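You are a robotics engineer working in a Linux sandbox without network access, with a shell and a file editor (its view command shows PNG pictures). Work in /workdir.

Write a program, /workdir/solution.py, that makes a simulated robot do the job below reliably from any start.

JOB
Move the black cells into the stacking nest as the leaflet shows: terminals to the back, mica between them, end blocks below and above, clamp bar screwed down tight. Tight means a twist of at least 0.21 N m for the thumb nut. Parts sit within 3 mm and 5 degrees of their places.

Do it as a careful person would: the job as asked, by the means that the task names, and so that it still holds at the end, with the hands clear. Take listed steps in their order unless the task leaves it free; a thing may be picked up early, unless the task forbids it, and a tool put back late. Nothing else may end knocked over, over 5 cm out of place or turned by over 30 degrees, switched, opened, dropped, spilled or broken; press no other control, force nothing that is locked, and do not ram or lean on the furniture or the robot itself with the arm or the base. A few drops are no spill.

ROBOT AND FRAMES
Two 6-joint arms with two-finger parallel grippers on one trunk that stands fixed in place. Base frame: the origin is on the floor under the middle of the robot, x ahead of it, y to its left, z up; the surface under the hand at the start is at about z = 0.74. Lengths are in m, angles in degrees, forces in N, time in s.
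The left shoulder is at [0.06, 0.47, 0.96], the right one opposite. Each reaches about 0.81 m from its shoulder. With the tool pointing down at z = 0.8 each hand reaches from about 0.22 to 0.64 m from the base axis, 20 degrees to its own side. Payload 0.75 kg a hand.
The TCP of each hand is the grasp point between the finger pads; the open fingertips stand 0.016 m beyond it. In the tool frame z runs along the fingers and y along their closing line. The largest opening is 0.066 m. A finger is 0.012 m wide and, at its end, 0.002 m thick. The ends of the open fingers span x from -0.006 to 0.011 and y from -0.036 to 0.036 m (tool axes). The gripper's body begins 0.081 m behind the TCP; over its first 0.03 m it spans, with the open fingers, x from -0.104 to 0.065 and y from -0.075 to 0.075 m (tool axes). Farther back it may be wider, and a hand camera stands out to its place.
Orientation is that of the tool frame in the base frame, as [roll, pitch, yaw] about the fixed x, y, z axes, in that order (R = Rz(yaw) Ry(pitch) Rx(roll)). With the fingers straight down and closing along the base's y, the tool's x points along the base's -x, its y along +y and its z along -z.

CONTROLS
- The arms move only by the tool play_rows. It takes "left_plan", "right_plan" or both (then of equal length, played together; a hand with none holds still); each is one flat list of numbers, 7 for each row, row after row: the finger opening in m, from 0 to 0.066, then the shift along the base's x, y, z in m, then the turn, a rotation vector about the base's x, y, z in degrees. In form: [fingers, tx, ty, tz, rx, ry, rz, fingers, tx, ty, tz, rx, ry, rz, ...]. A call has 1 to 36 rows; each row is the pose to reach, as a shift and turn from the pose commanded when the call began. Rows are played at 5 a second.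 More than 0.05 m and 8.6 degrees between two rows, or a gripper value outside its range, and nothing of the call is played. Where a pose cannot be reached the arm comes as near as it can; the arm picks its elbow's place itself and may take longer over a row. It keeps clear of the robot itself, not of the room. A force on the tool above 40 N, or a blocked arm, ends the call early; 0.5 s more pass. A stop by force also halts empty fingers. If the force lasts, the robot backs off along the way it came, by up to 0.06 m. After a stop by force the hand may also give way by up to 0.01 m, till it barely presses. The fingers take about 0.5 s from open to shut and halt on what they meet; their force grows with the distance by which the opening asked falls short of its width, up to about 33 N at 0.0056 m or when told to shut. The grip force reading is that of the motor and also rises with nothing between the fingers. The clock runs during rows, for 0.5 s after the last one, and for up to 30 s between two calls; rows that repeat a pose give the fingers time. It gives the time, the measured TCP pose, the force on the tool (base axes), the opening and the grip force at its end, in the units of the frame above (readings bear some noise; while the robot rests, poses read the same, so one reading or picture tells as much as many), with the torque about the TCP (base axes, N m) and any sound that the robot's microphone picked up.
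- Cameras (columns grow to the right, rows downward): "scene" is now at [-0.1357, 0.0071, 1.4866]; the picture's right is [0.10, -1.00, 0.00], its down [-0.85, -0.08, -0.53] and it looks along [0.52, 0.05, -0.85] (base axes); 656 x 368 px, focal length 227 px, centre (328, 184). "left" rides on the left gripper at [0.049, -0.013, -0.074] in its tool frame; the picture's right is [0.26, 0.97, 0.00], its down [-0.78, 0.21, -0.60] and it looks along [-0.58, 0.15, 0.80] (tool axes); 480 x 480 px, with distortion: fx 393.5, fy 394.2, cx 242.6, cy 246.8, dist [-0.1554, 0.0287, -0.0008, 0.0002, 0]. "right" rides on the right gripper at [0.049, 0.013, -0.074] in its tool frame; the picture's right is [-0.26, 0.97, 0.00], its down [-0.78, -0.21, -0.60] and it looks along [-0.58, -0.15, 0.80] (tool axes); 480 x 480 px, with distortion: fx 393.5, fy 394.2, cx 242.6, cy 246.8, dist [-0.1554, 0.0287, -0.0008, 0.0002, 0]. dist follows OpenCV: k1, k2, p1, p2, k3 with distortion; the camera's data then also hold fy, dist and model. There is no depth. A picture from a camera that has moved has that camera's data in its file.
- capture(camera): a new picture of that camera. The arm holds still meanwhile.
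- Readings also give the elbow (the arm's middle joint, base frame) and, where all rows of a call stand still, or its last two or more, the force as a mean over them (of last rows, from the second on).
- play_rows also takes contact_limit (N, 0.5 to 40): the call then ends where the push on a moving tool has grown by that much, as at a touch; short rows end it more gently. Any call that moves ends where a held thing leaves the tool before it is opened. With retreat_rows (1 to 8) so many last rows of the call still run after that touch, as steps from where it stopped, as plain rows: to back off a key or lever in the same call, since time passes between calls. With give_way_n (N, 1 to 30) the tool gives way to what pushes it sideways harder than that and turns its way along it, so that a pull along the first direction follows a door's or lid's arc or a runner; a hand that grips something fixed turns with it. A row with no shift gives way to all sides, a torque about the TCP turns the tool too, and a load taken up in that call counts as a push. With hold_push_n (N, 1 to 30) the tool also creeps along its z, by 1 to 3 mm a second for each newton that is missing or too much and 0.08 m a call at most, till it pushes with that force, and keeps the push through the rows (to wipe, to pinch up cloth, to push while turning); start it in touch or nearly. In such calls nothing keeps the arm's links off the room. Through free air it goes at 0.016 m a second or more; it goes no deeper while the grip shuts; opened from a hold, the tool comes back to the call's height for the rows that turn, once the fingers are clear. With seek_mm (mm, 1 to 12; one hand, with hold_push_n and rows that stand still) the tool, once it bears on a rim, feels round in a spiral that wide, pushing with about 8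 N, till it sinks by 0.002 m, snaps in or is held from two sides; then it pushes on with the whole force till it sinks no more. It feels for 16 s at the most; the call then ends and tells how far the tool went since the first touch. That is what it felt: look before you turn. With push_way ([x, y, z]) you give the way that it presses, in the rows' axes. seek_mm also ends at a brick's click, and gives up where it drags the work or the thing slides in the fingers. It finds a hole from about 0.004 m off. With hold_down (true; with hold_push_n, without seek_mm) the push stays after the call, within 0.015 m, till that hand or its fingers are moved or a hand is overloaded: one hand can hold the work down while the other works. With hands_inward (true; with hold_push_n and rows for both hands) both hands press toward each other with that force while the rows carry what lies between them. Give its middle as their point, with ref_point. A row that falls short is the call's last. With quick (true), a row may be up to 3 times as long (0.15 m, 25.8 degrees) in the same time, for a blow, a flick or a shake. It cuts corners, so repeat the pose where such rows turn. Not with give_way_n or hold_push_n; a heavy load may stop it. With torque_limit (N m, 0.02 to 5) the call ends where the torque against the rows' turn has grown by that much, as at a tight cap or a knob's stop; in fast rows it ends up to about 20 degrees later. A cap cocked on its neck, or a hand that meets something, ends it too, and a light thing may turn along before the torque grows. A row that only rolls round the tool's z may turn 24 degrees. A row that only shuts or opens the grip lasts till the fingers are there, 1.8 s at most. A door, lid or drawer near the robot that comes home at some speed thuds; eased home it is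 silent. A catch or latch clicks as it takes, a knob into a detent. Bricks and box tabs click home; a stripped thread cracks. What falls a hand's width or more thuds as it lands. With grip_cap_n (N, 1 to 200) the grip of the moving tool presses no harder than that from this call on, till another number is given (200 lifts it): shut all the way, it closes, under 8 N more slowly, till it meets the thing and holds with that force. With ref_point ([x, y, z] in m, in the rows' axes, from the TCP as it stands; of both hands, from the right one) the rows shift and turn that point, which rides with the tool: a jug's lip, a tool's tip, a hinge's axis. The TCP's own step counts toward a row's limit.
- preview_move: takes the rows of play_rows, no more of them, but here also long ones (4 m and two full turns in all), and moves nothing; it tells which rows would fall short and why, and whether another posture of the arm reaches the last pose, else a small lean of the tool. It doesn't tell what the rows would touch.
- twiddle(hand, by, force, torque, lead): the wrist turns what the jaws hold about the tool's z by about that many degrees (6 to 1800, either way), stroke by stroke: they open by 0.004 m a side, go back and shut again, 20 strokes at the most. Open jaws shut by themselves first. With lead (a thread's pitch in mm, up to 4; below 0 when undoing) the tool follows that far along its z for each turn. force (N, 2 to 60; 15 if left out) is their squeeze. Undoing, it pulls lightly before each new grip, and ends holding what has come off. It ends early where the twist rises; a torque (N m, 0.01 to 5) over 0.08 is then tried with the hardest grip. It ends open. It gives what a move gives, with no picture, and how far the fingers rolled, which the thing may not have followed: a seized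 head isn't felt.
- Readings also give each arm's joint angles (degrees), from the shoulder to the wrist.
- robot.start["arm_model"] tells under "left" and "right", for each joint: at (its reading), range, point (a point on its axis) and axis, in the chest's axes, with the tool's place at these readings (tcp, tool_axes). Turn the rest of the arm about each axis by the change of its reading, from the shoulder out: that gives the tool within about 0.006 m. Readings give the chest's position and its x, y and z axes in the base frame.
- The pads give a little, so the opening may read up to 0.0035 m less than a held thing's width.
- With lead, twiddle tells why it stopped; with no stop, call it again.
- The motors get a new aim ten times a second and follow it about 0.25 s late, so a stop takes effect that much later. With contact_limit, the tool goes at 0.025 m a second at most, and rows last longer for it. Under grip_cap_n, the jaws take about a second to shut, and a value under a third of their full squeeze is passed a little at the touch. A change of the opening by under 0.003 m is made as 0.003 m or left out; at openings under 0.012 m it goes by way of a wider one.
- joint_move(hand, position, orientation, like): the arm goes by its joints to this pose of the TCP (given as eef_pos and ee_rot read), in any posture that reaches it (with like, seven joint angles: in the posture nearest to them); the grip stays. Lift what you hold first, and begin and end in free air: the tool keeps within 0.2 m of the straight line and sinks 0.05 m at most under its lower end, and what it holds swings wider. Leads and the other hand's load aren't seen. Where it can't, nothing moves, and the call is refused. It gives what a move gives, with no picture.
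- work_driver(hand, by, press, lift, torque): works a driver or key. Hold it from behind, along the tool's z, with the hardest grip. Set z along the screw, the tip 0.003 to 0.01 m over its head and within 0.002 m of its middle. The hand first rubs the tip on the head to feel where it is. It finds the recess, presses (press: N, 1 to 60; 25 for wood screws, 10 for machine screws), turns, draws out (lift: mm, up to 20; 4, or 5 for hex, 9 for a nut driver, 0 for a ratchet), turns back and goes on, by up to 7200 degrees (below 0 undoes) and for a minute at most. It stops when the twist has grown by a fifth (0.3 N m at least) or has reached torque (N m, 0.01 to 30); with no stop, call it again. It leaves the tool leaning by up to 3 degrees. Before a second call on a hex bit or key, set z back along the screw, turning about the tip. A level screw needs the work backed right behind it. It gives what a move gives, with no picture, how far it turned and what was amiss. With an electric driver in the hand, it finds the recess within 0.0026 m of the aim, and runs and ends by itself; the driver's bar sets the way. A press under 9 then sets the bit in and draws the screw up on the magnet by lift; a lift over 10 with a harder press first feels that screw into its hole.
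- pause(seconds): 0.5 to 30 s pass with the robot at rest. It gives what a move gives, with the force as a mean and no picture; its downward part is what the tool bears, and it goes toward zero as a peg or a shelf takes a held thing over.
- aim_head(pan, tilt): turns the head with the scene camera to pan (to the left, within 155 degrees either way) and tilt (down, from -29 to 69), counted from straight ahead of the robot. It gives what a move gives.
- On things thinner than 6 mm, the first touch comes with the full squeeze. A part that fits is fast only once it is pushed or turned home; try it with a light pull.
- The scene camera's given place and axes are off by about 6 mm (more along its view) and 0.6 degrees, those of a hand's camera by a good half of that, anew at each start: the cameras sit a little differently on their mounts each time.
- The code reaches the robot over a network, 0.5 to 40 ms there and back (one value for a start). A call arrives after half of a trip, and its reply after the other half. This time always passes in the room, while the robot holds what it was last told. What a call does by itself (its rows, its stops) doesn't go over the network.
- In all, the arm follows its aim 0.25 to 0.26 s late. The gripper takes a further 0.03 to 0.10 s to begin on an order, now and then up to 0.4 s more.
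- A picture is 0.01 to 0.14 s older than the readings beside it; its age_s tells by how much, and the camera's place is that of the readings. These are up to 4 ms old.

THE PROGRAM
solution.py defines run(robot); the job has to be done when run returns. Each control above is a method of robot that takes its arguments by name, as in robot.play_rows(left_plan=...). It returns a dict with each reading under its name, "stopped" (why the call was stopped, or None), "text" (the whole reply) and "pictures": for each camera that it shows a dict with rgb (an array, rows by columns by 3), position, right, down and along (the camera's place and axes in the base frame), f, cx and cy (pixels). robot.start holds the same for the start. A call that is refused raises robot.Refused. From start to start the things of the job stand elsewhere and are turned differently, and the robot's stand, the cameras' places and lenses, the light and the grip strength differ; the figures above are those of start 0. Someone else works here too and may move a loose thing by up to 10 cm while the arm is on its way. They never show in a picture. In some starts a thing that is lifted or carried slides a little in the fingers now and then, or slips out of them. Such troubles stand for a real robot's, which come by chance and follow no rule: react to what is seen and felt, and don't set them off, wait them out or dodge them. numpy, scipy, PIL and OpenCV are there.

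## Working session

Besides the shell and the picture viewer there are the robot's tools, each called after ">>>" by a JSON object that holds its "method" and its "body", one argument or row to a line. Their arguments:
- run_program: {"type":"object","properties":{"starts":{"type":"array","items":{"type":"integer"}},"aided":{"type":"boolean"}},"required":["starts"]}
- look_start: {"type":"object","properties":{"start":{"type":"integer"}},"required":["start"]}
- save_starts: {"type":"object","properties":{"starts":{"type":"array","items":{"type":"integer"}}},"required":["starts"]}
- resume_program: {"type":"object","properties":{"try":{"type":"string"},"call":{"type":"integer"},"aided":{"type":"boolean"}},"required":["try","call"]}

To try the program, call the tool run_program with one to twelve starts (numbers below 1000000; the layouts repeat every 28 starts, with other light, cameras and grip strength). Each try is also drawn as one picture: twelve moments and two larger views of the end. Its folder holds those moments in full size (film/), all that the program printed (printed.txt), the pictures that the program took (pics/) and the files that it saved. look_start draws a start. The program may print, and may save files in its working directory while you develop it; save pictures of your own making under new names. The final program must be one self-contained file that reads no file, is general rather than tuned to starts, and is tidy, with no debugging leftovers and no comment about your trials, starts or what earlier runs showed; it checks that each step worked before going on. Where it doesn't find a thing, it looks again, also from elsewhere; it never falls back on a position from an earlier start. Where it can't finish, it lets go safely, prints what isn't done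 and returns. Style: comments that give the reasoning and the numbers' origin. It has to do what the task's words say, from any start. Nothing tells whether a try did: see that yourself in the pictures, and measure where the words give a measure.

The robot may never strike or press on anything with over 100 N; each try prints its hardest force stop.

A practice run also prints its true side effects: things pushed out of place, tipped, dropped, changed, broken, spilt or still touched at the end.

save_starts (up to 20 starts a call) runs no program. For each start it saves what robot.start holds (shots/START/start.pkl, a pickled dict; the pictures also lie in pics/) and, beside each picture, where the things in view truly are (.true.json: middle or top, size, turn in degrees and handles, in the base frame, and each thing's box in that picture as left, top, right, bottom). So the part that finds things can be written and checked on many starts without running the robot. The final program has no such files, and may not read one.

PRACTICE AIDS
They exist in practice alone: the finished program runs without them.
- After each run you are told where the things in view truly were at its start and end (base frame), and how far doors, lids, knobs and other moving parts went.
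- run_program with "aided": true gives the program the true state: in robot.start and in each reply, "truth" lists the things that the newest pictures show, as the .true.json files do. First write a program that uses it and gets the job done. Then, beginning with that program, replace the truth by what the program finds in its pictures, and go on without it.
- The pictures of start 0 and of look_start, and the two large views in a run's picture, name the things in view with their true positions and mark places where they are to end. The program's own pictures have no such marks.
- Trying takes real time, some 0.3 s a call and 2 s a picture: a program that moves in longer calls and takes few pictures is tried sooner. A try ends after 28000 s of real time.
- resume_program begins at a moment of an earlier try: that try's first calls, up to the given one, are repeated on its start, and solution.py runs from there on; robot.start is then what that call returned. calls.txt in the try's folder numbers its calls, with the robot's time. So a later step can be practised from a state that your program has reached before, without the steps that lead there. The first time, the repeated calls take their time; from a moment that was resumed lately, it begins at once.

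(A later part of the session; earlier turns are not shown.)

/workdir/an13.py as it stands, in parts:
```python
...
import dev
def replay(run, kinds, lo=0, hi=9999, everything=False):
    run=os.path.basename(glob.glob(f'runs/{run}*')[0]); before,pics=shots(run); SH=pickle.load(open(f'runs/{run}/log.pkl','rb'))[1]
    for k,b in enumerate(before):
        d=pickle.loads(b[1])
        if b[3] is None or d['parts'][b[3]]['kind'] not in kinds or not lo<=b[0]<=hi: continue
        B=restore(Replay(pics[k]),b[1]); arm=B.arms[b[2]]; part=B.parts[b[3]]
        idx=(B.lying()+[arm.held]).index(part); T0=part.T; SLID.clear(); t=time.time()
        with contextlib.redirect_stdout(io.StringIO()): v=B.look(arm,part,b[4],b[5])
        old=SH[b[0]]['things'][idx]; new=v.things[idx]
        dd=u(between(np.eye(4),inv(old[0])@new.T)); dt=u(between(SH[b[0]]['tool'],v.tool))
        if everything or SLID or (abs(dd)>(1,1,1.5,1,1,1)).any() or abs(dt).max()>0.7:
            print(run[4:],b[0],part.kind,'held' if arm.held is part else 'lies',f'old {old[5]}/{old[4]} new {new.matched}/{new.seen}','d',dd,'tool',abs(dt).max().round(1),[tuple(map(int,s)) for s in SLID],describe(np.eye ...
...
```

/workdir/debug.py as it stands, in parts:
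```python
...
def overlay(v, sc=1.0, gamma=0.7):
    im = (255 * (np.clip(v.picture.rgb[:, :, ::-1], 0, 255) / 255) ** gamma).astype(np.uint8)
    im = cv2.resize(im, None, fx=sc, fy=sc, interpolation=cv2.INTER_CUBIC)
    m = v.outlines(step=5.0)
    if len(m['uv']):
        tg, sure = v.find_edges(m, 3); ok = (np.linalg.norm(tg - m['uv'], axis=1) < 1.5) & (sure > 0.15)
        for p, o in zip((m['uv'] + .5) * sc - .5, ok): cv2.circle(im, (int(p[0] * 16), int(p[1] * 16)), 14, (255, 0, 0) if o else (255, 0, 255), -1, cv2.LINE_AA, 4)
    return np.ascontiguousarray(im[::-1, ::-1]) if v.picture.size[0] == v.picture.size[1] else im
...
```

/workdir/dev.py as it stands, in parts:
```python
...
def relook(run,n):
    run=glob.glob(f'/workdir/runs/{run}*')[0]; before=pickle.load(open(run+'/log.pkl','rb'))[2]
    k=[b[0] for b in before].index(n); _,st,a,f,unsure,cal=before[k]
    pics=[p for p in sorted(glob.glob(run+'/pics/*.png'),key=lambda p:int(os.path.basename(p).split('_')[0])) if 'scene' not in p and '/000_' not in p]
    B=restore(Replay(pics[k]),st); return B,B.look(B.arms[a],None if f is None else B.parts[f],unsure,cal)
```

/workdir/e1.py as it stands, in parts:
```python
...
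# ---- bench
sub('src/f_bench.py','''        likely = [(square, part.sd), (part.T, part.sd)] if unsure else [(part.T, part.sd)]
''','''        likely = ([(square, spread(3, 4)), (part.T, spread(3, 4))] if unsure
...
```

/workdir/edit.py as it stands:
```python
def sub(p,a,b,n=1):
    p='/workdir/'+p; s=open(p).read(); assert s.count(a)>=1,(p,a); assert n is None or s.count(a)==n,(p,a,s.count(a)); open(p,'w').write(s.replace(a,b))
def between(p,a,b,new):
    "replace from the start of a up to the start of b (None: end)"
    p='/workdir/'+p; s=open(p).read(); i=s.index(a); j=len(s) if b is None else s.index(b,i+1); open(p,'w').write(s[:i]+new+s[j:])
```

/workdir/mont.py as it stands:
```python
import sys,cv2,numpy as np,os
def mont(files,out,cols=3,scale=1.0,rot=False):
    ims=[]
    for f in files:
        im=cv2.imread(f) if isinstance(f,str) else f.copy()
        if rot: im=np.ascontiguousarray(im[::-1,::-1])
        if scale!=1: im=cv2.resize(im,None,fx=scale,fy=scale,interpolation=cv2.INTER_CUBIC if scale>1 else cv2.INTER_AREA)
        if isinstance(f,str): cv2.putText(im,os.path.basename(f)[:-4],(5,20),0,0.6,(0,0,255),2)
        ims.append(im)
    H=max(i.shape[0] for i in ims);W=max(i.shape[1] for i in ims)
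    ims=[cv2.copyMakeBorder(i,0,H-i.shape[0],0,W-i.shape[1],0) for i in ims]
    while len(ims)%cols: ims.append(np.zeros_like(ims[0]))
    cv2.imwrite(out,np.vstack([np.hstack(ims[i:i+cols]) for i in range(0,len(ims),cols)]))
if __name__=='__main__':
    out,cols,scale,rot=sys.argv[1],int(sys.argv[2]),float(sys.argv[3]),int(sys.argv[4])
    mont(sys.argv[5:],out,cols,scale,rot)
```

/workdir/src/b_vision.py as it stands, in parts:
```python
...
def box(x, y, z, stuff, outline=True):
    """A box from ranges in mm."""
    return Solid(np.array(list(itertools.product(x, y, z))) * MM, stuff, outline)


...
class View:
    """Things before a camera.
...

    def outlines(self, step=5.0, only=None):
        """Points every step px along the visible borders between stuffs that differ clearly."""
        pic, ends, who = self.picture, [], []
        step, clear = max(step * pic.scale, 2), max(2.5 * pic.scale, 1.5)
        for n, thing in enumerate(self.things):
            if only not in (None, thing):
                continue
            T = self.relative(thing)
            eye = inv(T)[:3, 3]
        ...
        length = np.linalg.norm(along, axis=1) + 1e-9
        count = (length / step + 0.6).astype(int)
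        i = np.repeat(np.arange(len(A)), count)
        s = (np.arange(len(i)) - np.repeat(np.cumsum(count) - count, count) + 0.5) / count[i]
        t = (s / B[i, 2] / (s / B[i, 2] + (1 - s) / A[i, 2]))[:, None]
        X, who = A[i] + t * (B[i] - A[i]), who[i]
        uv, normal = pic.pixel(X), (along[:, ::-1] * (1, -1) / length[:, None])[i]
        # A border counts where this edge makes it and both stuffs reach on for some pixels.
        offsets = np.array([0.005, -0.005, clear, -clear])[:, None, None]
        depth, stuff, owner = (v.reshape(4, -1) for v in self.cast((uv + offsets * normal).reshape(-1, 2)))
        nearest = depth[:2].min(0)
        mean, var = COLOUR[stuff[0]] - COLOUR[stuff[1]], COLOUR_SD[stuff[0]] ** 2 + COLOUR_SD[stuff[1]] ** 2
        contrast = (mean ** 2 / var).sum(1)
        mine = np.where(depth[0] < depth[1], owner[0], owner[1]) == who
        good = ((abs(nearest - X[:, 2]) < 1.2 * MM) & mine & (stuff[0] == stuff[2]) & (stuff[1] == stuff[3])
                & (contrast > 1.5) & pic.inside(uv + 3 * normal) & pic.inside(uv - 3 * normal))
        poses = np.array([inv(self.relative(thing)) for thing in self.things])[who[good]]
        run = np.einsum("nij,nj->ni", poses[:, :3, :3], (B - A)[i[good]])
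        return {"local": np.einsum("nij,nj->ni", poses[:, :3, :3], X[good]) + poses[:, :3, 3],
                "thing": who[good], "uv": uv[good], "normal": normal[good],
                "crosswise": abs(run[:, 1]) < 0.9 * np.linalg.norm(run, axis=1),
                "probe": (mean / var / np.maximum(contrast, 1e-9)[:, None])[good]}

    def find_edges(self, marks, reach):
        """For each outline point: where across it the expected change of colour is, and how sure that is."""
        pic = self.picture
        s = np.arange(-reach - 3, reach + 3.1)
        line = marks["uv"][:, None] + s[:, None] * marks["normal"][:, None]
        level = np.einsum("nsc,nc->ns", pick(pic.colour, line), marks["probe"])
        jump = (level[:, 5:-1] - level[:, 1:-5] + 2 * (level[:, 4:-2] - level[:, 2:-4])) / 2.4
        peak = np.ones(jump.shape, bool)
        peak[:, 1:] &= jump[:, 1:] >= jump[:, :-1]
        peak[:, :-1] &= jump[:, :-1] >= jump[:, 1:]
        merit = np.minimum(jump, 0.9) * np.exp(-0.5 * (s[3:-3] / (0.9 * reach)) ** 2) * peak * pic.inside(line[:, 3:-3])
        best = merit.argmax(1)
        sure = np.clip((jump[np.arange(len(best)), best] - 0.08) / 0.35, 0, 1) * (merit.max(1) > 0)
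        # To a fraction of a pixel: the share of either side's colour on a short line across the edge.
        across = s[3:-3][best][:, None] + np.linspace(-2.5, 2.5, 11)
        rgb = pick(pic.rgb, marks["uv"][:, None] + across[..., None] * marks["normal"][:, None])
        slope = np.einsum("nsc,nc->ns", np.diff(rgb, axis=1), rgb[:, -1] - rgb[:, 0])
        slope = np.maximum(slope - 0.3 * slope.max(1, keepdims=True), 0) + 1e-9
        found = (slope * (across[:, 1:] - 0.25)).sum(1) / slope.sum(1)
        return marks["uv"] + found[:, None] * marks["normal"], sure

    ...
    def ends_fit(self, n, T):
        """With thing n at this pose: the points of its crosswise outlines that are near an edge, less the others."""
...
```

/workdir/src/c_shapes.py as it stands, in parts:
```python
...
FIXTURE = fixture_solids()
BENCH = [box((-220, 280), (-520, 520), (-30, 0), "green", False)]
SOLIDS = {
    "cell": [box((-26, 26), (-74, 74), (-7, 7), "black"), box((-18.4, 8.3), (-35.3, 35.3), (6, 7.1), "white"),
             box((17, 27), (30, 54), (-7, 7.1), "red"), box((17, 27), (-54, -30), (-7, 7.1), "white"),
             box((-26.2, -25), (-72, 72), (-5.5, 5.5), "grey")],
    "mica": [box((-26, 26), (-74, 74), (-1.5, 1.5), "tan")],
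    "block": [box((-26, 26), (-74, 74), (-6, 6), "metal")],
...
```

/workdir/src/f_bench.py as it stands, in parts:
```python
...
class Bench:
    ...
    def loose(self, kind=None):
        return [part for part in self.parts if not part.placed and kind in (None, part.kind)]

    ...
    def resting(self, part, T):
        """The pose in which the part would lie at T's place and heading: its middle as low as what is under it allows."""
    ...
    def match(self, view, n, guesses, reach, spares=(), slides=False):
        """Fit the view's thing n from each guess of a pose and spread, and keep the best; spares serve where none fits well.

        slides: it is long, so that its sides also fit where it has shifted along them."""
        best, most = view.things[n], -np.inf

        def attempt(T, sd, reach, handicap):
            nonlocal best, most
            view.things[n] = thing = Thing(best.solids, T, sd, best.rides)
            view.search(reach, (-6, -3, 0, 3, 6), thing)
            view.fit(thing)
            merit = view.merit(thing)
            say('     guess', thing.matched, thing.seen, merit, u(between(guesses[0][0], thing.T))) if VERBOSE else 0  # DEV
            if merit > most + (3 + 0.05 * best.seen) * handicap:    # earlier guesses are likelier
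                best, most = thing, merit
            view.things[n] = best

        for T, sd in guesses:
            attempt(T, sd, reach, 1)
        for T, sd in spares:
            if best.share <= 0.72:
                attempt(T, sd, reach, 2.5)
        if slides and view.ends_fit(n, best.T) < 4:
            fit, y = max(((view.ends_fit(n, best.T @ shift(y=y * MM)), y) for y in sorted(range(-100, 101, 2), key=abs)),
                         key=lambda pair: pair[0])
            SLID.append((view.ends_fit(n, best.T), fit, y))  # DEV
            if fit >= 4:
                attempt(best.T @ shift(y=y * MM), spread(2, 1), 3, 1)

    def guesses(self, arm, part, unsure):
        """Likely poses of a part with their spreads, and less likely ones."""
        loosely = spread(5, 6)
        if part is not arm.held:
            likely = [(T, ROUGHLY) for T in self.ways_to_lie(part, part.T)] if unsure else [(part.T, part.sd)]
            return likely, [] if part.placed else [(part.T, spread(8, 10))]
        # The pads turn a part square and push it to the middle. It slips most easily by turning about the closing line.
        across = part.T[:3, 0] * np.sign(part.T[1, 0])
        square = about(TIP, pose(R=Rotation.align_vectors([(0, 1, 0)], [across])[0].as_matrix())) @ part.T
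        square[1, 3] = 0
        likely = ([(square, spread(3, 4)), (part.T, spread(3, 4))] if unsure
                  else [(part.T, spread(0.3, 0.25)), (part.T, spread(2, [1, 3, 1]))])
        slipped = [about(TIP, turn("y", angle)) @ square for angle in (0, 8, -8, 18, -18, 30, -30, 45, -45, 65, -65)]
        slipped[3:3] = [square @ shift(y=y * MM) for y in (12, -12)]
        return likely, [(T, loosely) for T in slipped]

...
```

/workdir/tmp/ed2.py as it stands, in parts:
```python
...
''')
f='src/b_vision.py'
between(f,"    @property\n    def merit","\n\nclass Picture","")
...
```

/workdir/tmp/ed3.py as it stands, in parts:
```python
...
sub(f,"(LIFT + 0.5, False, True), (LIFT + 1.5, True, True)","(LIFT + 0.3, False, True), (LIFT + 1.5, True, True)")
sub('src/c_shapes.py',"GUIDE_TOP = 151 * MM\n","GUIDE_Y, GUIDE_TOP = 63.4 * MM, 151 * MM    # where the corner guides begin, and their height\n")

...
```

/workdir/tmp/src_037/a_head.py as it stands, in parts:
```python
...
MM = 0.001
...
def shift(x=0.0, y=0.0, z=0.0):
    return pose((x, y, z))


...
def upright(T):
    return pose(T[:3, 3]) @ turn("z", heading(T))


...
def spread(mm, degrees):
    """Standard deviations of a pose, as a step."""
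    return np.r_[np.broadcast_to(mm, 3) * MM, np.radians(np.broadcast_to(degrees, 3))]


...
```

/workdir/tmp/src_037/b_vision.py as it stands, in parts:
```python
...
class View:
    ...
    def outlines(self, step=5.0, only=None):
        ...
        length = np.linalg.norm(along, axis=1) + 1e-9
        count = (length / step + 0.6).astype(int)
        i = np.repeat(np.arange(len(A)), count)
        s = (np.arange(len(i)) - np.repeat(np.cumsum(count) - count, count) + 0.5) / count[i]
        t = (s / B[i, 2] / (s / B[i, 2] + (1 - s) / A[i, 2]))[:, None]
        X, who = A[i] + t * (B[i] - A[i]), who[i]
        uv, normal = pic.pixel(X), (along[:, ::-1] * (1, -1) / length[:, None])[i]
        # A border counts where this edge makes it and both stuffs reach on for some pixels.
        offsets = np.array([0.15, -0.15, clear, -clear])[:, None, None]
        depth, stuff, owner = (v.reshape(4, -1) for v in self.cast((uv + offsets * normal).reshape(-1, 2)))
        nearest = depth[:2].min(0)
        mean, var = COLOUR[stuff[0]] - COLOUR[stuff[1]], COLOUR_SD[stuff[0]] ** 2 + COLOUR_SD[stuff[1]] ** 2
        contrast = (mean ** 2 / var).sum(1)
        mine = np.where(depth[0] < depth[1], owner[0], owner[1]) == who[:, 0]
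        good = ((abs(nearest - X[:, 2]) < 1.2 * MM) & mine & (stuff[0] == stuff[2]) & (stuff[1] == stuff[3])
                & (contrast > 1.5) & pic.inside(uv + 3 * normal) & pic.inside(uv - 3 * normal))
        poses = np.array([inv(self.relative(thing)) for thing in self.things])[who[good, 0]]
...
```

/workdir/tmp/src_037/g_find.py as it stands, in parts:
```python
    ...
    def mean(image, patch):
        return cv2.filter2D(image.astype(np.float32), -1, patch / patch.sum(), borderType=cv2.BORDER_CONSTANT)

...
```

```bash
cd /workdir && cat > an14.py <<'E'
from dev import *
import dev
dev.VERBOSE=True
ims=[]
for a in sys.argv[1:]:
    r,n=a.split(':'); B,v=relook(r,int(n)); ims.append(overlay(v,1.2))
mont(ims,'tmp/m.png',min(3,len(ims)))
E
python3 an14.py 037_start65:164 037_start65:143 037_start65:157
```

```text
         guess 99 99 318 [-0.7 -0.7 -0.   0.7 -0.1  0.1]
         guess 158 173 387 [  0.8   5.5  -1.6   0.5 -14.5  -0. ]
         guess 169 177 405 [  0.8  -2.9  -2.1   0.2 -14.3  -0. ]
  look0 c529 left fix 89/136 d=[-1.   0.6  0.3  0.1  0.2  0. ] | 169/177 d=[-1.  -0.7  0.4 -0.3  0.1 -0. ]
         guess 192 198 620 [ 0.   0.  -0.1 -0.   0.   0.1]
         guess 193 199 621 [ 0.   0.  -0.3 -0.   0.2  0.1]
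         guess 205 205 626 [-8.1 -0.  -1.2  0.1 -0.   0.1]
  look1 c470 left fix 269/276 d=[ 0.2  0.1 -0.5  0.1  0.   0. ] | 194/210 d=[ 0.   0.  -0.1 -0.   0.   0.1]
         guess 184 199 580 [-0.   0.   0.   0.  -0.1  0. ]
         guess 182 198 577 [ 0.2  0.1  0.1 -0.  -0.5  0.1]
         guess 192 196 592 [-9.3  0.  -0.2 -0.  -0.4  0.1]
  look2 c511 left fix 246/251 d=[-0.3  0.1  0.2  0.   0.   0. ] | 184/199 d=[-0.   0.   0.   0.  -0.1  0. ]
```

View /workdir/tmp/m.png

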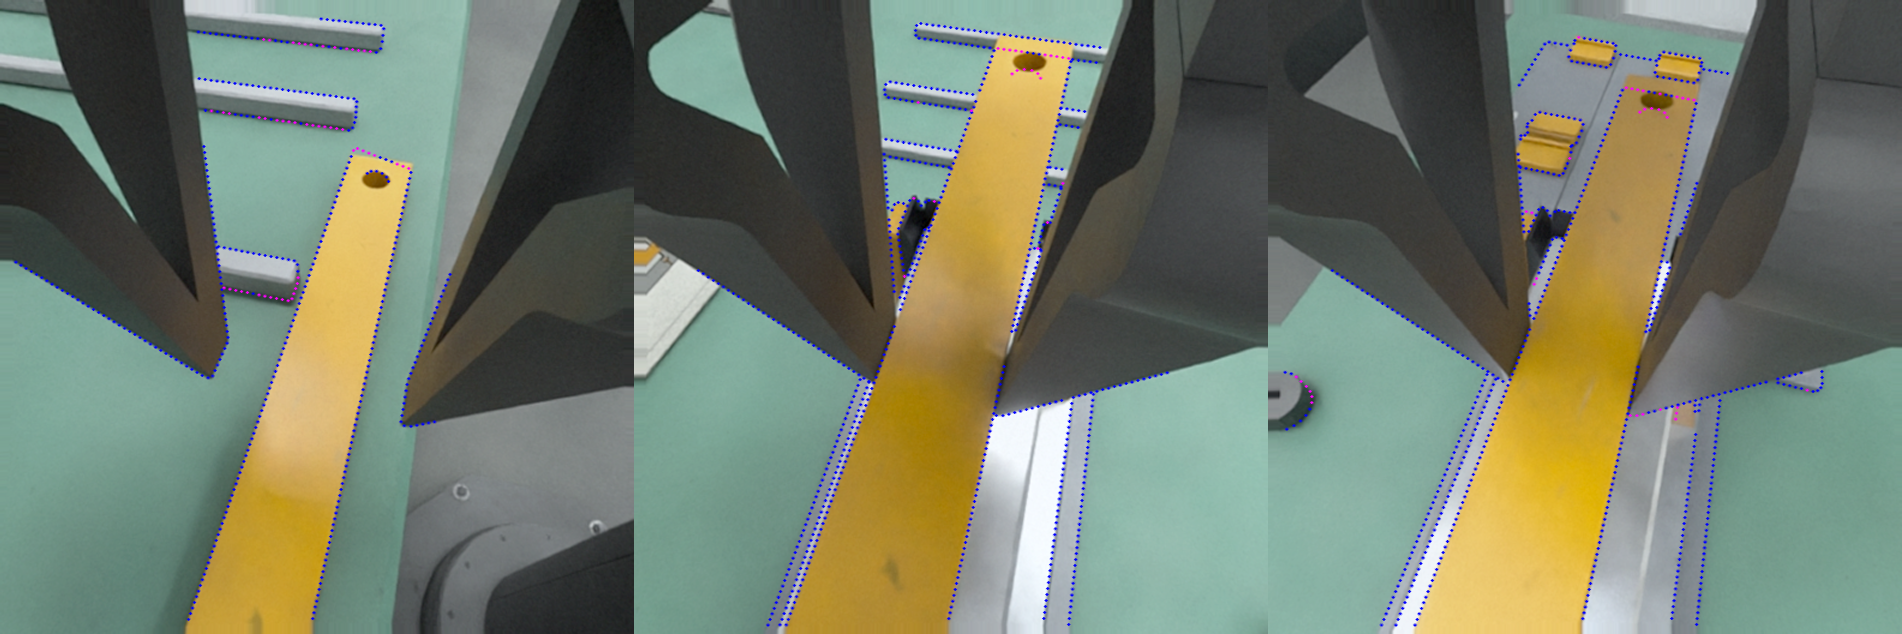

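```bash
cd /workdir && cat > an15.py <<'E'
from dev import *
import dev,inspect
src=open('src/b_vision.py').read()
i=src.index('    def outlines'); j=src.index('    def find_edges')
code='class X:\n'+src[i:j].replace('        poses = np.array','        global L; L=dict(locals())\n        poses = np.array')
exec(code,dev.__dict__)
B,v=relook('037_start65',164)
n=[k for k,t in enumerate(v.things) if t.solids is SOLIDS['bar']][0]
t=v.things[n]; t.T=B.resting(B.loose('bar')[0],t.T@shift(0,.003,0)); t.T=upright(t.T); t.T[2,3]=.746
dev.X.outlines(v,only=t); L=dev.L
np.set_printoptions(precision=4)
for e in np.unique(L['i']):
    m=L['i']==e
    if m.sum()>5: print(e,m.sum(),L['good'][m].sum(),L['uv'][m][[0,-1]].round().tolist(),'depth',(abs(L['nearest']-L['X'][:,2])<1.2*MM)[m].sum(),'mine',L['mine'][m].sum(),L['stuff'][:,m][:,m.sum()//2],L['depth'][:,m][:,m.sum()//2],L['X'][m][m.sum()//2])
E
python3 an15.py
```

```text
  look0 c529 left fix 89/136 d=[-1.   0.6  0.3  0.1  0.2  0. ] | 169/177 d=[-1.  -0.7  0.4 -0.3  0.1 -0. ]
0 76 74 [[273.0, 2.0], [191.0, 368.0]] depth 76 mine 76 [2 1 2 1] [0.1339 0.134  0.1212 0.1338] [-0.012  -0.0282  0.134 ]
2 10 10 [[235.0, 399.0], [189.0, 392.0]] depth 10 mine 10 [1 2 1 2] [0.2014 0.182  0.2026 0.1809] [-0.0265  0.0575  0.182 ]
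3 85 83 [[238.0, 397.0], [379.0, 2.0]] depth 85 mine 85 [2 1 2 1] [0.1236 0.1368 0.1235 0.137 ] [ 0.0133 -0.0223  0.1236]
4 80 0 [[275.0, 2.0], [187.0, 389.0]] depth 80 mine 80 [2 2 2 1] [0.1232 0.1232 0.1233 0.1361] [-0.0114 -0.0227  0.1232]
```

```bash
cd /workdir && cat > an15.py <<'E'
from dev import *
import dev,inspect
src=open('src/b_vision.py').read()
i=src.index('    def outlines'); j=src.index('    def find_edges')
code='class X:\n'+src[i:j].replace('        poses = np.array','        global L; L=dict(locals())\n        poses = np.array')
exec(code,dev.__dict__)
old=View.merit
def merit(v,t):
  dev.X.outlines(v,only=t); L=dev.L
  np.set_printoptions(precision=4); print('--',t.matched,t.seen)
  for e in np.unique(L['i']):
    m=L['i']==e
    if m.sum()>5: print(e,m.sum(),L['good'][m].sum(),L['uv'][m][[0,-1]].round(2).tolist(),'depth',(abs(L['nearest']-L['X'][:,2])<1.2*MM)[m].sum(),'mine',L['mine'][m].sum(),L['stuff'][:,m][:,m.sum()//2],L['depth'][:,m][:,m.sum()//2],L['X'][m][m.sum()//2])
  return old(v,t)
View.merit=merit
B,v=relook('037_start65',164)
E
python3 an15.py
```

```text
-- 99 99
0 76 31 [[267.03, 2.44], [188.22, 368.2]] depth 62 mine 33 [1 1 2 1] [0.1327 0.1327 0.1201 0.1326] [-0.0133 -0.0281  0.1329]
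2 10 10 [[232.3, 398.95], [186.2, 392.03]] depth 10 mine 10 [1 2 1 2] [0.1994 0.1824 0.2006 0.1813] [-0.0278  0.0576  0.1824]
3 85 83 [[235.68, 396.99], [374.05, 2.35]] depth 85 mine 85 [2 1 2 1] [0.1225 0.1356 0.1224 0.1358] [ 0.0119 -0.0221  0.1225]
4 80 0 [[267.97, 2.45], [184.17, 389.2]] depth 80 mine 80 [2 2 2 1] [0.1221 0.1222 0.1222 0.1349] [-0.0127 -0.0225  0.1221]
-- 158 173
0 79 77 [[374.41, 2.37], [244.47, 372.15]] depth 79 mine 79 [1 2 1 2] [0.1329 0.1312 0.1331 0.1187] [ 0.0143 -0.0279  0.1313]
2 11 11 [[233.96, 393.27], [189.56, 376.28]] depth 11 mine 11 [1 2 1 2] [0.1945 0.1801 0.1956 0.1791] [-0.0251  0.0522  0.1801]
3 84 0 [[237.0, 391.77], [373.29, 2.35]] depth 84 mine 84 [2 2 2 1] [0.1202 0.1203 0.1202 0.1347] [ 0.012  -0.0232  0.1202]
4 77 75 [[268.99, 2.44], [187.87, 372.99]] depth 77 mine 77 [2 1 2 1] [0.1251 0.1327 0.125  0.1326] [-0.0121 -0.0264  0.1251]
-- 169 177
0 82 80 [[374.06, 2.35], [240.67, 382.8]] depth 82 mine 82 [1 2 1 2] [0.1346 0.1333 0.1347 0.1207] [ 0.0135 -0.0257  0.1334]
2 10 10 [[230.11, 403.86], [187.25, 387.56]] depth 10 mine 10 [1 2 1 2] [0.1992 0.185  0.2004 0.1839] [-0.0283  0.0583  0.185 ]
3 86 0 [[233.32, 402.41], [373.12, 2.35]] depth 86 mine 86 [2 2 2 1] [0.1218 0.1219 0.1218 0.1359] [ 0.0116 -0.0219  0.1218]
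4 79 77 [[269.37, 2.45], [185.4, 384.21]] depth 79 mine 79 [2 1 2 1] [0.1267 0.1339 0.1266 0.1338] [-0.0126 -0.0249  0.1267]
  look0 c529 left fix 89/136 d=[-1.0431  0.6125  0.2512  0.1031  0.1874  0.0012] | 169/177 d=[-0.9769 -0.6541  0.4008 -0.337   0.0991 -0.03  ]
```

```bash
cd /workdir && python3 - <<'E'
from edit import *
sub('src/c_shapes.py','''BENCH = [box((-220, 280), (-520, 520), (-30, 0), "green", False)]''','''BENCH = [box((-220, 280), (-520, 520), (-30, -4), "green", False)]     # drawn low, so as not to hide a part fitted too low''')
sub('src/f_bench.py','spread(2, 1), 3, 1)','spread(2, 1), 3, 0)')
E
(python3 an13.py bar 037_start65:0:175:1 > tmp/o1.txt & python3 an13.py bar,cell,mica,block,nut 037_start63 > tmp/o2.txt; wait); cut -c1-170 tmp/o1.txt; cut -c1-170 tmp/o2.txt
```

```text
start65 133 bar lies old 85/105 new 180/180 d [ 0.1 -7.8 -0.4 -0.6 -0.8 -0.1] tool 0.2 []  1.2s
start65 134 bar lies old 95/113 new 196/196 d [-0.1 -6.6 -0.  -0.9  0.7 -0.2] tool 0.3 []  0.5s
start65 135 bar held old 145/158 new 210/212 d [-0.  -4.4 -0.   1.4  0.7  0.4] tool 0.0 [] lean-4.0 tilt-0.9 yaw0.1 x0.2 al6.0 d-1.4 1.4s
start65 136 bar held old 85/99 new 184/185 d [ 0.2 -3.6 -0.7  0.8 -0.6  0.3] tool 0.4 [] lean-4.6 tilt0.4 yaw0.2 x-0.2 al5.2 d-0.7 2.1s
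start65 137 bar held old 65/78 new 149/152 d [ 0.3 -3.  -0.8  0.5 -0.4  0.3] tool 0.0 [] lean-4.9 tilt0.2 yaw0.2 x-0.2 al4.7 d-0.5 1.1s
start65 138 bar held old 98/112 new 192/196 d [ 0.3 -3.6 -0.8  0.7 -0.7  0.3] tool 0.1 [] lean-4.7 tilt0.4 yaw0.3 x-0.2 al5.2 d-0.6 1.4s
start65 139 bar held old 97/111 new 184/185 d [ 0.3 -3.5 -0.9  0.6 -0.5  0.2] tool 0.1 [] lean-4.8 tilt0.3 yaw0.3 x-0.2 al5.1 d-0.5 1.5s
start65 140 bar held old 96/109 new 182/182 d [ 0.3 -3.9 -0.8  0.8 -0.7  0.3] tool 0.1 [] lean-5.5 tilt0.2 yaw0.1 x-0.1 al5.7 d-0.9 1.1s
start65 141 bar held old 77/90 new 168/168 d [ 0.3 -4.  -0.8  0.8 -0.6  0.3] tool 0.1 [] lean-5.6 tilt0.1 yaw0.1 x-0.2 al5.8 d-0.8 1.1s
start65 142 bar held old 140/160 new 150/151 d [ 0.  -6.9 -0.2 -0.8  0.9 -0.1] tool 0.1 [] lean-7.1 tilt0.1 yaw0.0 x-0.2 al5.8 d-0.5 1.2s
start65 143 bar held old 198/218 new 215/216 d [-0.1 -7.8  0.3 -0.   0.5 -0. ] tool 0.1 [(-4, 17, -6)] lean-6.3 tilt0.5 yaw0.0 x-0.1 al6.7 d-1.2 2.0s
start65 144 bar held old 196/218 new 206/208 d [-0.1 -8.1  0.4 -0.1 -0.1 -0. ] tool 0.1 [(-7, 17, -6)] lean-6.3 tilt1.1 yaw-0.0 x-0.1 al7.0 d-1.4 2.6s
start65 145 bar held old 174/193 new 179/179 d [-0.  -8.1  0.1 -0.3  0.2 -0. ] tool 0.1 [(-7, 17, -6)] lean-6.6 tilt0.8 yaw0.0 x-0.1 al7.0 d-1.0 2.0s
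start65 146 bar held old 197/217 new 200/206 d [-0.2 -5.5  0.9 -0.7 -1.  -0.1] tool 0.1 [] lean-7.0 tilt2.0 yaw0.1 x-0.0 al4.5 d-1.8 1.4s
start65 147 bar held old 198/217 new 179/179 d [-0.1 -7.7  0.4 -0.1  0.  -0. ] tool 0.0 [(-7, 17, -6)] lean-6.5 tilt1.0 yaw0.0 x-0.0 al6.6 d-1.6 1.5s
start65 148 bar lies old 190/208 new 207/207 d [-0.1 -8.5  0.3 -0.   0.3  0. ] tool 0.2 []  0.3s
start65 149 bar lies old 94/106 new 125/125 d [-0.4  1.5 -0.7 -0.1  0.4  0.2] tool 0.6 []  0.6s
start65 150 bar lies old 100/112 new 186/186 d [-0.4  0.7 -0.9  0.5  0.7 -0.1] tool 0.9 []  0.4s
start65 151 bar held old 104/116 new 184/186 d [-0.5  0.5 -1.7  0.8  0.3 -0.2] tool 0.0 [] lean-1.0 tilt0.1 yaw180.0 x0.2 al-1.5 d0.5 0.9s
start65 152 bar held old 64/86 new 117/119 d [-0.5 -0.3 -1.3  0.8 -0.  -0.4] tool 0.5 [] lean-1.1 tilt-0.3 yaw-179.9 x0.2 al-0.7 d0.1 1.5s
start65 153 bar held old 113/134 new 107/109 d [ 0.1  8.2  0.7 -0.5 -2.9 -0. ] tool 0.1 [] lean-0.8 tilt-0.3 yaw-179.9 x0.2 al-0.9 d-0.3 2.0s
start65 154 bar held old 181/203 new 185/191 d [ 0.   6.   0.  -0.1 -0.1  0. ] tool 0.0 [(-8, 9, 4)] lean-1.1 tilt2.5 yaw180.0 x0.3 al1.4 d0.5 3.5s
start65 155 bar held old 184/203 new 190/195 d [-0.   9.8 -0.1  0.1  0.1 -0. ] tool 0.0 [(-6, 9, 12)] lean-1.4 tilt2.7 yaw179.9 x0.3 al-2.5 d0.6 2.7s
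start65 156 bar held old 187/205 new 191/194 d [ 0.   7.4  0.1  0.3 -0.2 -0. ] tool 0.1 [(-6, 9, 6)] lean-1.8 tilt2.4 yaw-180.0 x0.3 al-0.1 d0.4 3.3s
start65 157 bar held old 186/205 new 193/197 d [-0.   9.3 -0.   0.3  0.  -0. ] tool 0.0 [(-5, 7, 10)] lean-1.8 tilt2.6 yaw-180.0 x0.3 al-2.0 d0.6 3.9s
start65 158 bar held old 186/205 new 190/195 d [ 0.   7.   0.   0.3 -0.1 -0. ] tool 0.0 [(-5, 7, 6)] lean-2.1 tilt2.5 yaw-179.9 x0.3 al0.3 d0.4 3.2s
start65 159 bar held old 185/204 new 192/196 d [-0.   9.2 -0.   0.3  0.  -0. ] tool 0.1 [(-5, 8, 10)] lean-2.2 tilt2.6 yaw-180.0 x0.3 al-1.9 d0.5 3.9s
start65 160 bar held old 185/203 new 191/195 d [ 0.   7.1  0.1  0.3 -0.1 -0. ] tool 0.0 [(-7, 9, 6)] lean-2.3 tilt2.5 yaw-179.9 x0.3 al0.2 d0.3 4.2s
start65 161 bar held old 188/206 new 191/196 d [ 0.   8.6  0.   0.3 -0.1 -0. ] tool 0.0 [(-7, 7, 8)] lean-2.4 tilt2.5 yaw-179.9 x0.3 al-1.3 d0.4 3.6s
start65 162 bar held old 185/204 new 197/202 d [ 0.1  5.5  0.3  0.7 -0.7 -0.1] tool 1.4 [] lean-2.8 tilt1.9 yaw-179.9 x0.2 al1.8 d0.0 0.5s
start65 163 bar lies old 186/198 new 191/191 d [ 0.   0.2 -0.  -0.  -0.1  0. ] tool 0.0 []  0.8s
start65 164 bar lies old 94/106 new 177/177 d [-0.3 -1.6 -0.4  0.4 -0.5  0.2] tool 0.3 []  1.3s
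start65 165 bar lies old 114/126 new 189/189 d [ 0.  -1.3  0.2  0.5 -0.3  0.1] tool 0.3 []  1.0s
start65 166 bar lies old 100/112 new 188/188 d [ 0.  -0.7  0.   0.2 -0.2  0.1] tool 0.3 []  1.0s
start65 167 bar held old 111/123 new 192/193 d [ 0.  -0.3 -0.   0.   0.   0. ] tool 0.0 [] lean0.0 tilt-0.0 yaw-0.3 x-0.2 al0.4 d-2.6 0.9s
start65 168 bar held old 105/117 new 187/188 d [ 0.1 -0.  -0.1 -0.1 -0.  -0.1] tool 0.3 [] lean-0.1 tilt0.0 yaw-0.2 x-0.2 al0.1 d-2.4 1.6s
start65 169 bar held old 111/123 new 193/193 d [ 0.1 -0.  -0.1 -0.1 -0.  -0.1] tool 0.1 [] lean-0.1 tilt0.0 yaw-0.2 x-0.2 al0.1 d-2.5 2.7s
start65 170 bar held old 94/106 new 152/152 d [ 0.1 -0.  -0.  -0.1 -0.  -0.1] tool 0.0 [] lean-0.1 tilt-0.0 yaw-0.2 x-0.2 al0.1 d-2.5 2.0s
start65 171 bar held old 110/122 new 188/192 d [ 0.  -0.  -0.1 -0.1 -0.  -0. ] tool 0.1 [] lean-0.1 tilt0.0 yaw-0.3 x-0.2 al0.1 d-2.5 2.1s
start65 172 bar lies old 100/102 new 182/183 d [ 0.2  0.  -0.8 -0.4 -0.1 -0.1] tool 0.1 []  1.5s
start63 19 cell held old 178/229 new 181/228 d [-0.1  0.1  0.  -0.1  1.  -0.2] tool 0.0 [] lean14.8 tilt-2.3 yaw-0.1 x2.2 al-37.5 d-3.7 0.7s
start63 58 cell lies old 261/296 new 191/248 d [ 0.2  0.3 -0.7  0.5  1.2  0.1] tool 0.4 []  1.2s
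start63 60 cell held old 203/303 new 205/244 d [ 0.2 -0.7  1.7 -0.  -4.8  0. ] tool 0.0 [] lean-0.4 tilt-6.4 yaw-179.7 x-1.1 al14.3 d-7.2 1.1s
start63 61 cell held old 228/330 new 212/268 d [ 0.  -0.   0.8 -0.1 -2.3 -0. ] tool 0.1 [] lean-0.6 tilt-3.9 yaw-179.7 x-0.6 al14.2 d-6.5 1.6s
start63 62 cell held old 239/285 new 180/208 d [-0.1  0.  -0.1 -0.   1.5  0. ] tool 0.1 [] lean-0.5 tilt0.1 yaw-179.7 x-0.0 al14.2 d-6.0 1.6s
start63 63 cell held old 271/336 new 217/275 d [ 0.1 -0.   0.6  0.  -2.3 -0. ] tool 0.1 [] lean-0.7 tilt-3.8 yaw-179.7 x-0.6 al14.2 d-6.5 1.6s
start63 65 cell lies old 257/295 new 199/241 d [ 0.1 -0.6  1.1  0.5 -3.5 -0.1] tool 0.1 []  1.9s
start63 88 cell lies old 300/344 new 260/291 d [-0.1 -1.5 -0.9  0.5  0.5  0.1] tool 0.1 []  0.5s
start63 90 cell held old 274/380 new 267/334 d [-0.1 -1.5 -0.1  0.8  1.5 -0.1] tool 0.1 [] lean-2.8 tilt0.2 yaw-0.0 x-0.5 al0.5 d-3.4 0.5s
start63 91 cell held old 278/375 new 261/331 d [-0.1 -1.3 -0.1  0.5  1.  -0. ] tool 0.0 [] lean-3.1 tilt0.7 yaw-0.0 x-0.6 al0.4 d-3.5 0.6s
start63 92 cell held old 281/366 new 259/321 d [-0.1 -1.1 -0.1  0.6  0.9  0. ] tool 0.0 [] lean-2.9 tilt-0.4 yaw-0.0 x-0.3 al0.1 d-3.8 0.8s
start63 97 mica lies old 171/171 new 171/171 d [-0.2  0.6  0.7  0.2  0.1 -0. ] tool 0.8 []  0.2s
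start63 111 cell lies old 278/369 new 265/308 d [-0.1 -1.  -0.5  0.4  1.1 -0. ] tool 0.4 []  0.3s
start63 117 cell lies old 301/376 new 202/244 d [-0.1 -1.1 -0.8  0.3  1.2 -0.1] tool 0.4 []  0.6s
start63 120 cell held old 284/366 new 262/324 d [-0.1 -1.6 -0.2  0.6  0.9 -0. ] tool 0.0 [] lean1.3 tilt0.5 yaw-0.4 x-0.6 al1.8 d-5.7 0.6s
start63 134 cell lies old 277/344 new 248/285 d [-0.1 -1.5 -0.8  0.5  0.9 -0.1] tool 0.1 []  0.3s
start63 135 cell lies old 274/370 new 266/305 d [-0.1 -1.2 -0.5  0.5  1.1 -0. ] tool 0.3 []  0.2s
start63 139 cell held old 269/346 new 244/305 d [-0.1 -1.2 -0.2  0.6  0.6 -0. ] tool 0.0 [] lean0.4 tilt-0.0 yaw0.0 x-0.4 al1.2 d0.3 0.8s
start63 141 cell lies old 248/323 new 180/220 d [-0.2 -0.9 -0.3  0.3  1.7  0.1] tool 0.1 []  0.7s
start63 146 block held old 104/150 new 104/150 d [-0.  0. -0. -0. -0.  0.] tool 0.0 [(0, 31, -6)] lean-34.6 tilt-0.2 yaw-0.6 x-0.0 al-1.6 d2.1 3.0s
start63 150 bar lies old 94/106 new 176/176 d [ 0.4 -2.1 -1.5 -0.1 -1.7 -0. ] tool 0.2 []  0.4s
start63 151 bar lies old 103/115 new 191/192 d [ 0.5 -2.7 -1.6  0.  -1.4  0. ] tool 0.2 []  0.4s
start63 152 bar lies old 102/114 new 191/191 d [ 0.4 -1.7 -1.4 -0.2 -1.1 -0. ] tool 0.2 []  0.4s
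```

```bash
cd /workdir && python3 - <<'E'
from edit import *
sub('src/b_vision.py','np.array([0.005, -0.005, clear, -clear])','np.array([0.15, -0.15, clear, -clear])')
sub('src/b_vision.py','abs(nearest - X[:, 2]) < 1.2 * MM','abs(nearest - X[:, 2]) < 15 * MM')
E
(python3 an13.py bar 037_start65:0:175:1 > tmp/o1.txt & python3 an13.py bar,cell,mica,block,nut 037_start63 > tmp/o2.txt; wait); cut -c1-170 tmp/o1.txt | awk 'NR%3==1'; cut -c1-170 tmp/o2.txt; python3 an14.py 037_start63:146 037_start63:145 037_start63:150
```

```text
start65 133 bar lies old 85/105 new 184/185 d [ 0.1 -7.2 -0.3 -0.7 -0.9 -0.1] tool 0.2 []  1.0s
start65 136 bar held old 85/99 new 193/195 d [ 0.3 -3.8 -0.7  0.8 -0.5  0.3] tool 0.4 [] lean-4.6 tilt0.3 yaw0.2 x-0.2 al5.4 d-0.7 2.4s
start65 139 bar held old 97/111 new 207/210 d [ 0.3 -3.5 -0.9  0.6 -0.3  0.3] tool 0.0 [] lean-4.8 tilt0.1 yaw0.3 x-0.2 al5.1 d-0.5 1.8s
start65 142 bar held old 140/160 new 159/160 d [ 0.  -6.3 -0.2 -0.9  0.9 -0. ] tool 0.0 [] lean-7.2 tilt0.1 yaw-0.0 x-0.2 al5.2 d-0.5 1.5s
start65 145 bar held old 174/193 new 181/188 d [-0.  -5.5  0.1 -0.7  0.4 -0.1] tool 0.0 [] lean-7.1 tilt0.6 yaw0.1 x-0.2 al4.5 d-1.0 2.2s
start65 148 bar lies old 190/208 new 213/213 d [-0.1 -8.2  0.3 -0.1  0.3  0. ] tool 0.2 []  0.5s
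start65 151 bar held old 104/116 new 197/202 d [-0.5  0.1 -1.6  0.9  0.5 -0.3] tool 0.0 [] lean-1.1 tilt0.3 yaw180.0 x0.2 al-1.1 d0.4 0.7s
start65 154 bar held old 181/203 new 189/197 d [ 0.   4.8  0.1  0.2 -0.3 -0. ] tool 0.0 [] lean-1.4 tilt2.3 yaw-180.0 x0.2 al2.5 d0.4 1.9s
start65 157 bar held old 186/205 new 193/201 d [ 0.   4.9  0.2  1.  -0.3 -0.1] tool 0.0 [] lean-2.5 tilt2.3 yaw-179.9 x0.3 al2.4 d0.3 2.1s
start65 160 bar held old 185/203 new 185/191 d [ 0.   5.   0.2  0.8 -0.3 -0.1] tool 0.0 [] lean-2.8 tilt2.3 yaw-179.9 x0.2 al2.4 d0.2 2.7s
start65 163 bar lies old 186/198 new 196/197 d [-0.   0.  -0.1  0.   0.1  0. ] tool 0.1 []  0.6s
start65 166 bar lies old 100/112 new 195/196 d [ 0.  -0.5  0.   0.2 -0.3  0.1] tool 0.4 []  0.8s
start65 169 bar held old 111/123 new 200/201 d [ 0.1  0.  -0.2 -0.1 -0.  -0.1] tool 0.1 [] lean-0.1 tilt0.0 yaw-0.2 x-0.2 al0.0 d-2.4 0.9s
start65 172 bar lies old 100/102 new 184/185 d [ 0.2 -0.  -0.8 -0.4 -0.1 -0.1] tool 0.1 []  1.1s
start63 88 cell lies old 300/344 new 329/410 d [ 0.1  0.  -0.2 -0.  -1.2  0.1] tool 0.1 []  1.1s
start63 97 mica lies old 171/171 new 171/171 d [-0.1  0.6  0.8  0.2  0.1  0. ] tool 0.8 []  0.4s
start63 134 cell lies old 277/344 new 320/408 d [ 0.2 -0.  -0.2 -0.1 -1.1  0. ] tool 0.0 []  0.4s
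start63 146 block held old 104/150 new 114/156 d [ 0.  -4.5  0.1 -0.1 -0.  -0. ] tool 0.0 [(0, 31, -6)] lean-34.8 tilt-0.2 yaw-0.6 x-0.0 al2.9 d2.0 3.1s
start63 150 bar lies old 94/106 new 194/196 d [ 0.4 -1.4 -1.5 -0.3 -1.7 -0.1] tool 0.2 []  0.4s
start63 151 bar lies old 103/115 new 197/199 d [ 0.5 -2.4 -1.6 -0.  -1.5  0. ] tool 0.2 []  0.4s
start63 152 bar lies old 102/114 new 198/199 d [ 0.4 -1.4 -1.4 -0.3 -1.2 -0.1] tool 0.2 []  0.4s
         guess 104 151 415 [ 0.1 -0.1 -0.2 -0.  -0.1  0.1]
         guess 104 150 408 [ 0.2 -0.1 -0.3 -0.  -0.2  0.1]
         guess 109 152 409 [ 0.2 -0.  -0.3 -0.1 -0.2  0. ]
         guess 112 151 418 [ 0.5 -0.1 -0.1 -0.2 -0.2 -0.1]
         guess 111 152 417 [-0.1 -0.  -0.4 -0.  -0.3  0.1]
         guess 97 166 298 [10.1 -0.2  6.6 -0.1 -0.4  0. ]
         guess 111 171 357 [-9.6  0.1 -7.1 -0.1 -0.2  0. ]
         guess 60 129 226 [ 0.7 -0.2  0.4 -3.4 14.7  6.2]
         guess 73 142 303 [ 3.   0.9 -0.9  2.  -6.7 -1.6]
         guess 42 149 132 [ 1.5 -0.2 -1.1  1.2 28.4 -3. ]
         guess 31 162 80 [ -3.1   0.9   0.6  -2.2 -24.5   0.7]
         guess 7 87 78 [ 2.5 -0.1  1.5 -1.6 44.4  2.8]
         guess 88 147 -28 [ -7.3   1.7   3.   -0.4 -48.2  -2.5]
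         guess 5 78 -22 [ 4.  -1.4  1.1 -1.5 60.2  2.1]
         guess 32 112 -117 [ -9.7  -2.4  -5.   -2.6 -70.3  -5.5]
         guess 111 155 417 [-3.5 -0.  -2.8 -0.  -0.2  0.1]
  look0 c497 right fix 317/339 d=[ 0.6 -0.1  2.5  0.3  0.  -0.1] | 114/156 d=[ 1.3 -0.   0.8 -0.  -0.1 -0. ]
         guess 185 207 415 [ 1.2  0.   3.2  0.5  5.9 -0.5]
         guess 185 207 416 [ 1.   0.   3.2  0.8  5.9 -0.3]
  look1 c495 right fix 132/146 d=[-0.  -0.3 -0.1 -0.1  0.  -0. ] | 182/205 d=[ 1.3  0.   3.2  0.6  5.8 -0.4]
         guess 180 182 444 [ 0.1 -1.5 -1.4 -0.1 -1.7 -0.2]
  look2 c510 left fix 226/307 d=[ 1.  -0.1 -0.9  0.1 -0.   0.2] | 194/196 d=[ 1.3 -2.1 -1.6 -0.1 -1.8 -0. ]
```

View /workdir/tmp/m.png

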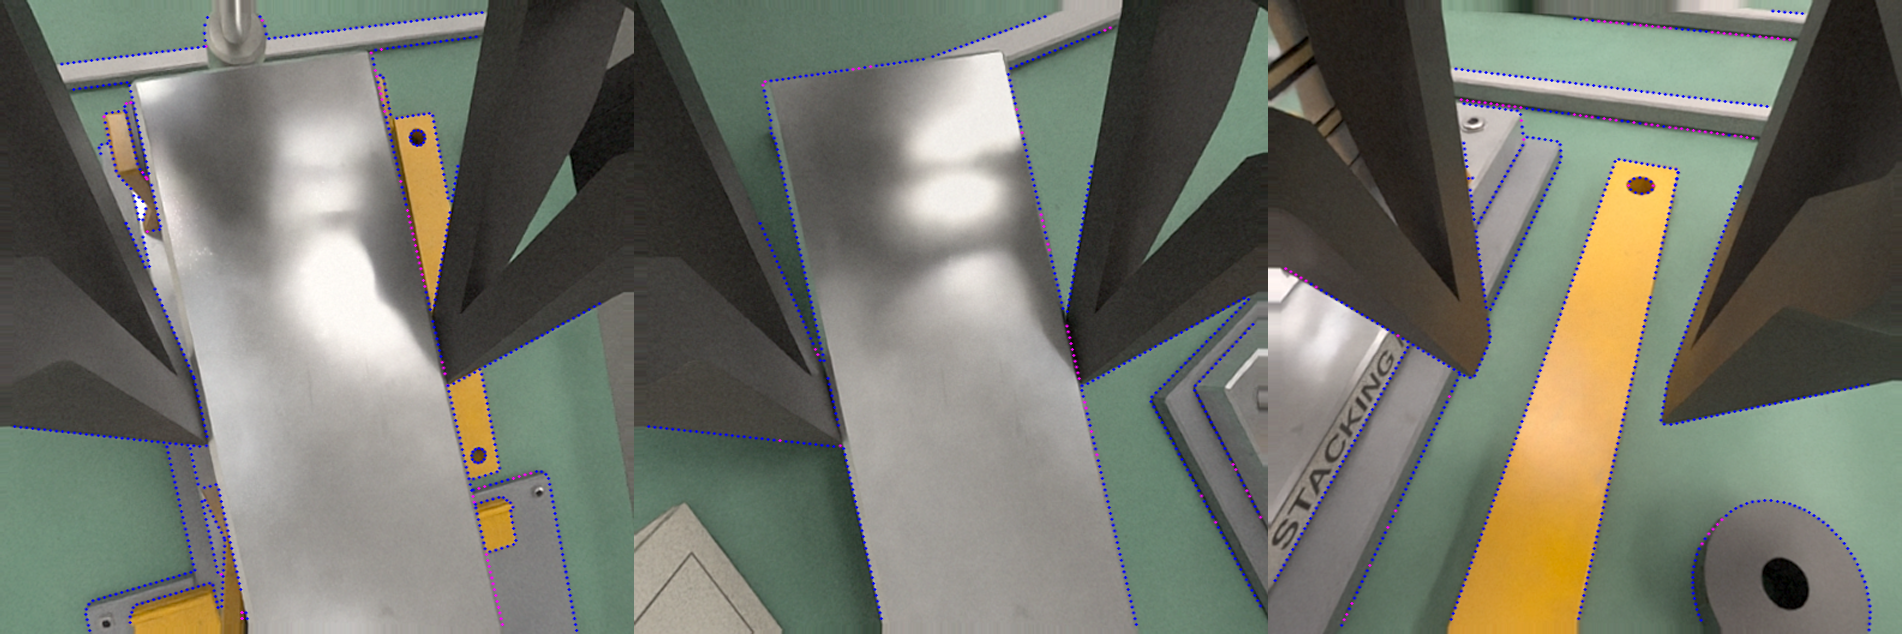

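```bash
cd /workdir && python3 - <<'E'
from edit import *
between('src/f_bench.py','        if slides and view.ends_fit','    def guesses(self','''        ends = view.ends_fit(n, best.T) if slides else np.inf
        if ends < 4:
            shifted = [best.T @ shift(y=y * MM) for y in sorted(range(-100, 101, 2), key=abs)]
            fits = [view.ends_fit(n, T) for T in shifted]
            SLID.append((ends, max(fits), sorted(range(-100, 101, 2), key=abs)[np.argmax(fits)]))  # DEV
            if max(fits) >= 4:          # the more of its ends is amiss, the more readily it is taken to have shifted
                attempt(shifted[np.argmax(fits)], spread(2, 1), 3, max(1 + ends / 5, 0))

''')
sub('an13.py',"        if everything or","        SHARES.setdefault(part.kind+('H' if arm.held is part else 'L'),[]).append((old[5]/(old[4]+5),new.share))\n        if everything or")
sub('an13.py',"def replay(","SHARES={}\ndef replay(")
open('an13.py','a').write("    for k,v in sorted(SHARES.items()): print(k,len(v),np.round(np.mean(v,0)*100),np.round(np.min(v,0)*100))\n")
E
(python3 an13.py bar,cell,mica,block,nut 037_start85 037_start76 037_start60 > tmp/o1.txt & python3 an13.py bar,cell,mica,block,nut 037_start67 037_start75 030_start59 > tmp/o2.txt; wait); cut -c1-170 tmp/o1.txt; cut -c1-170 tmp/o2.txt
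```

```text
Still running in the background as job /tmp/bash_jobs.1000/4c78bd99571f (pid 8605).
```

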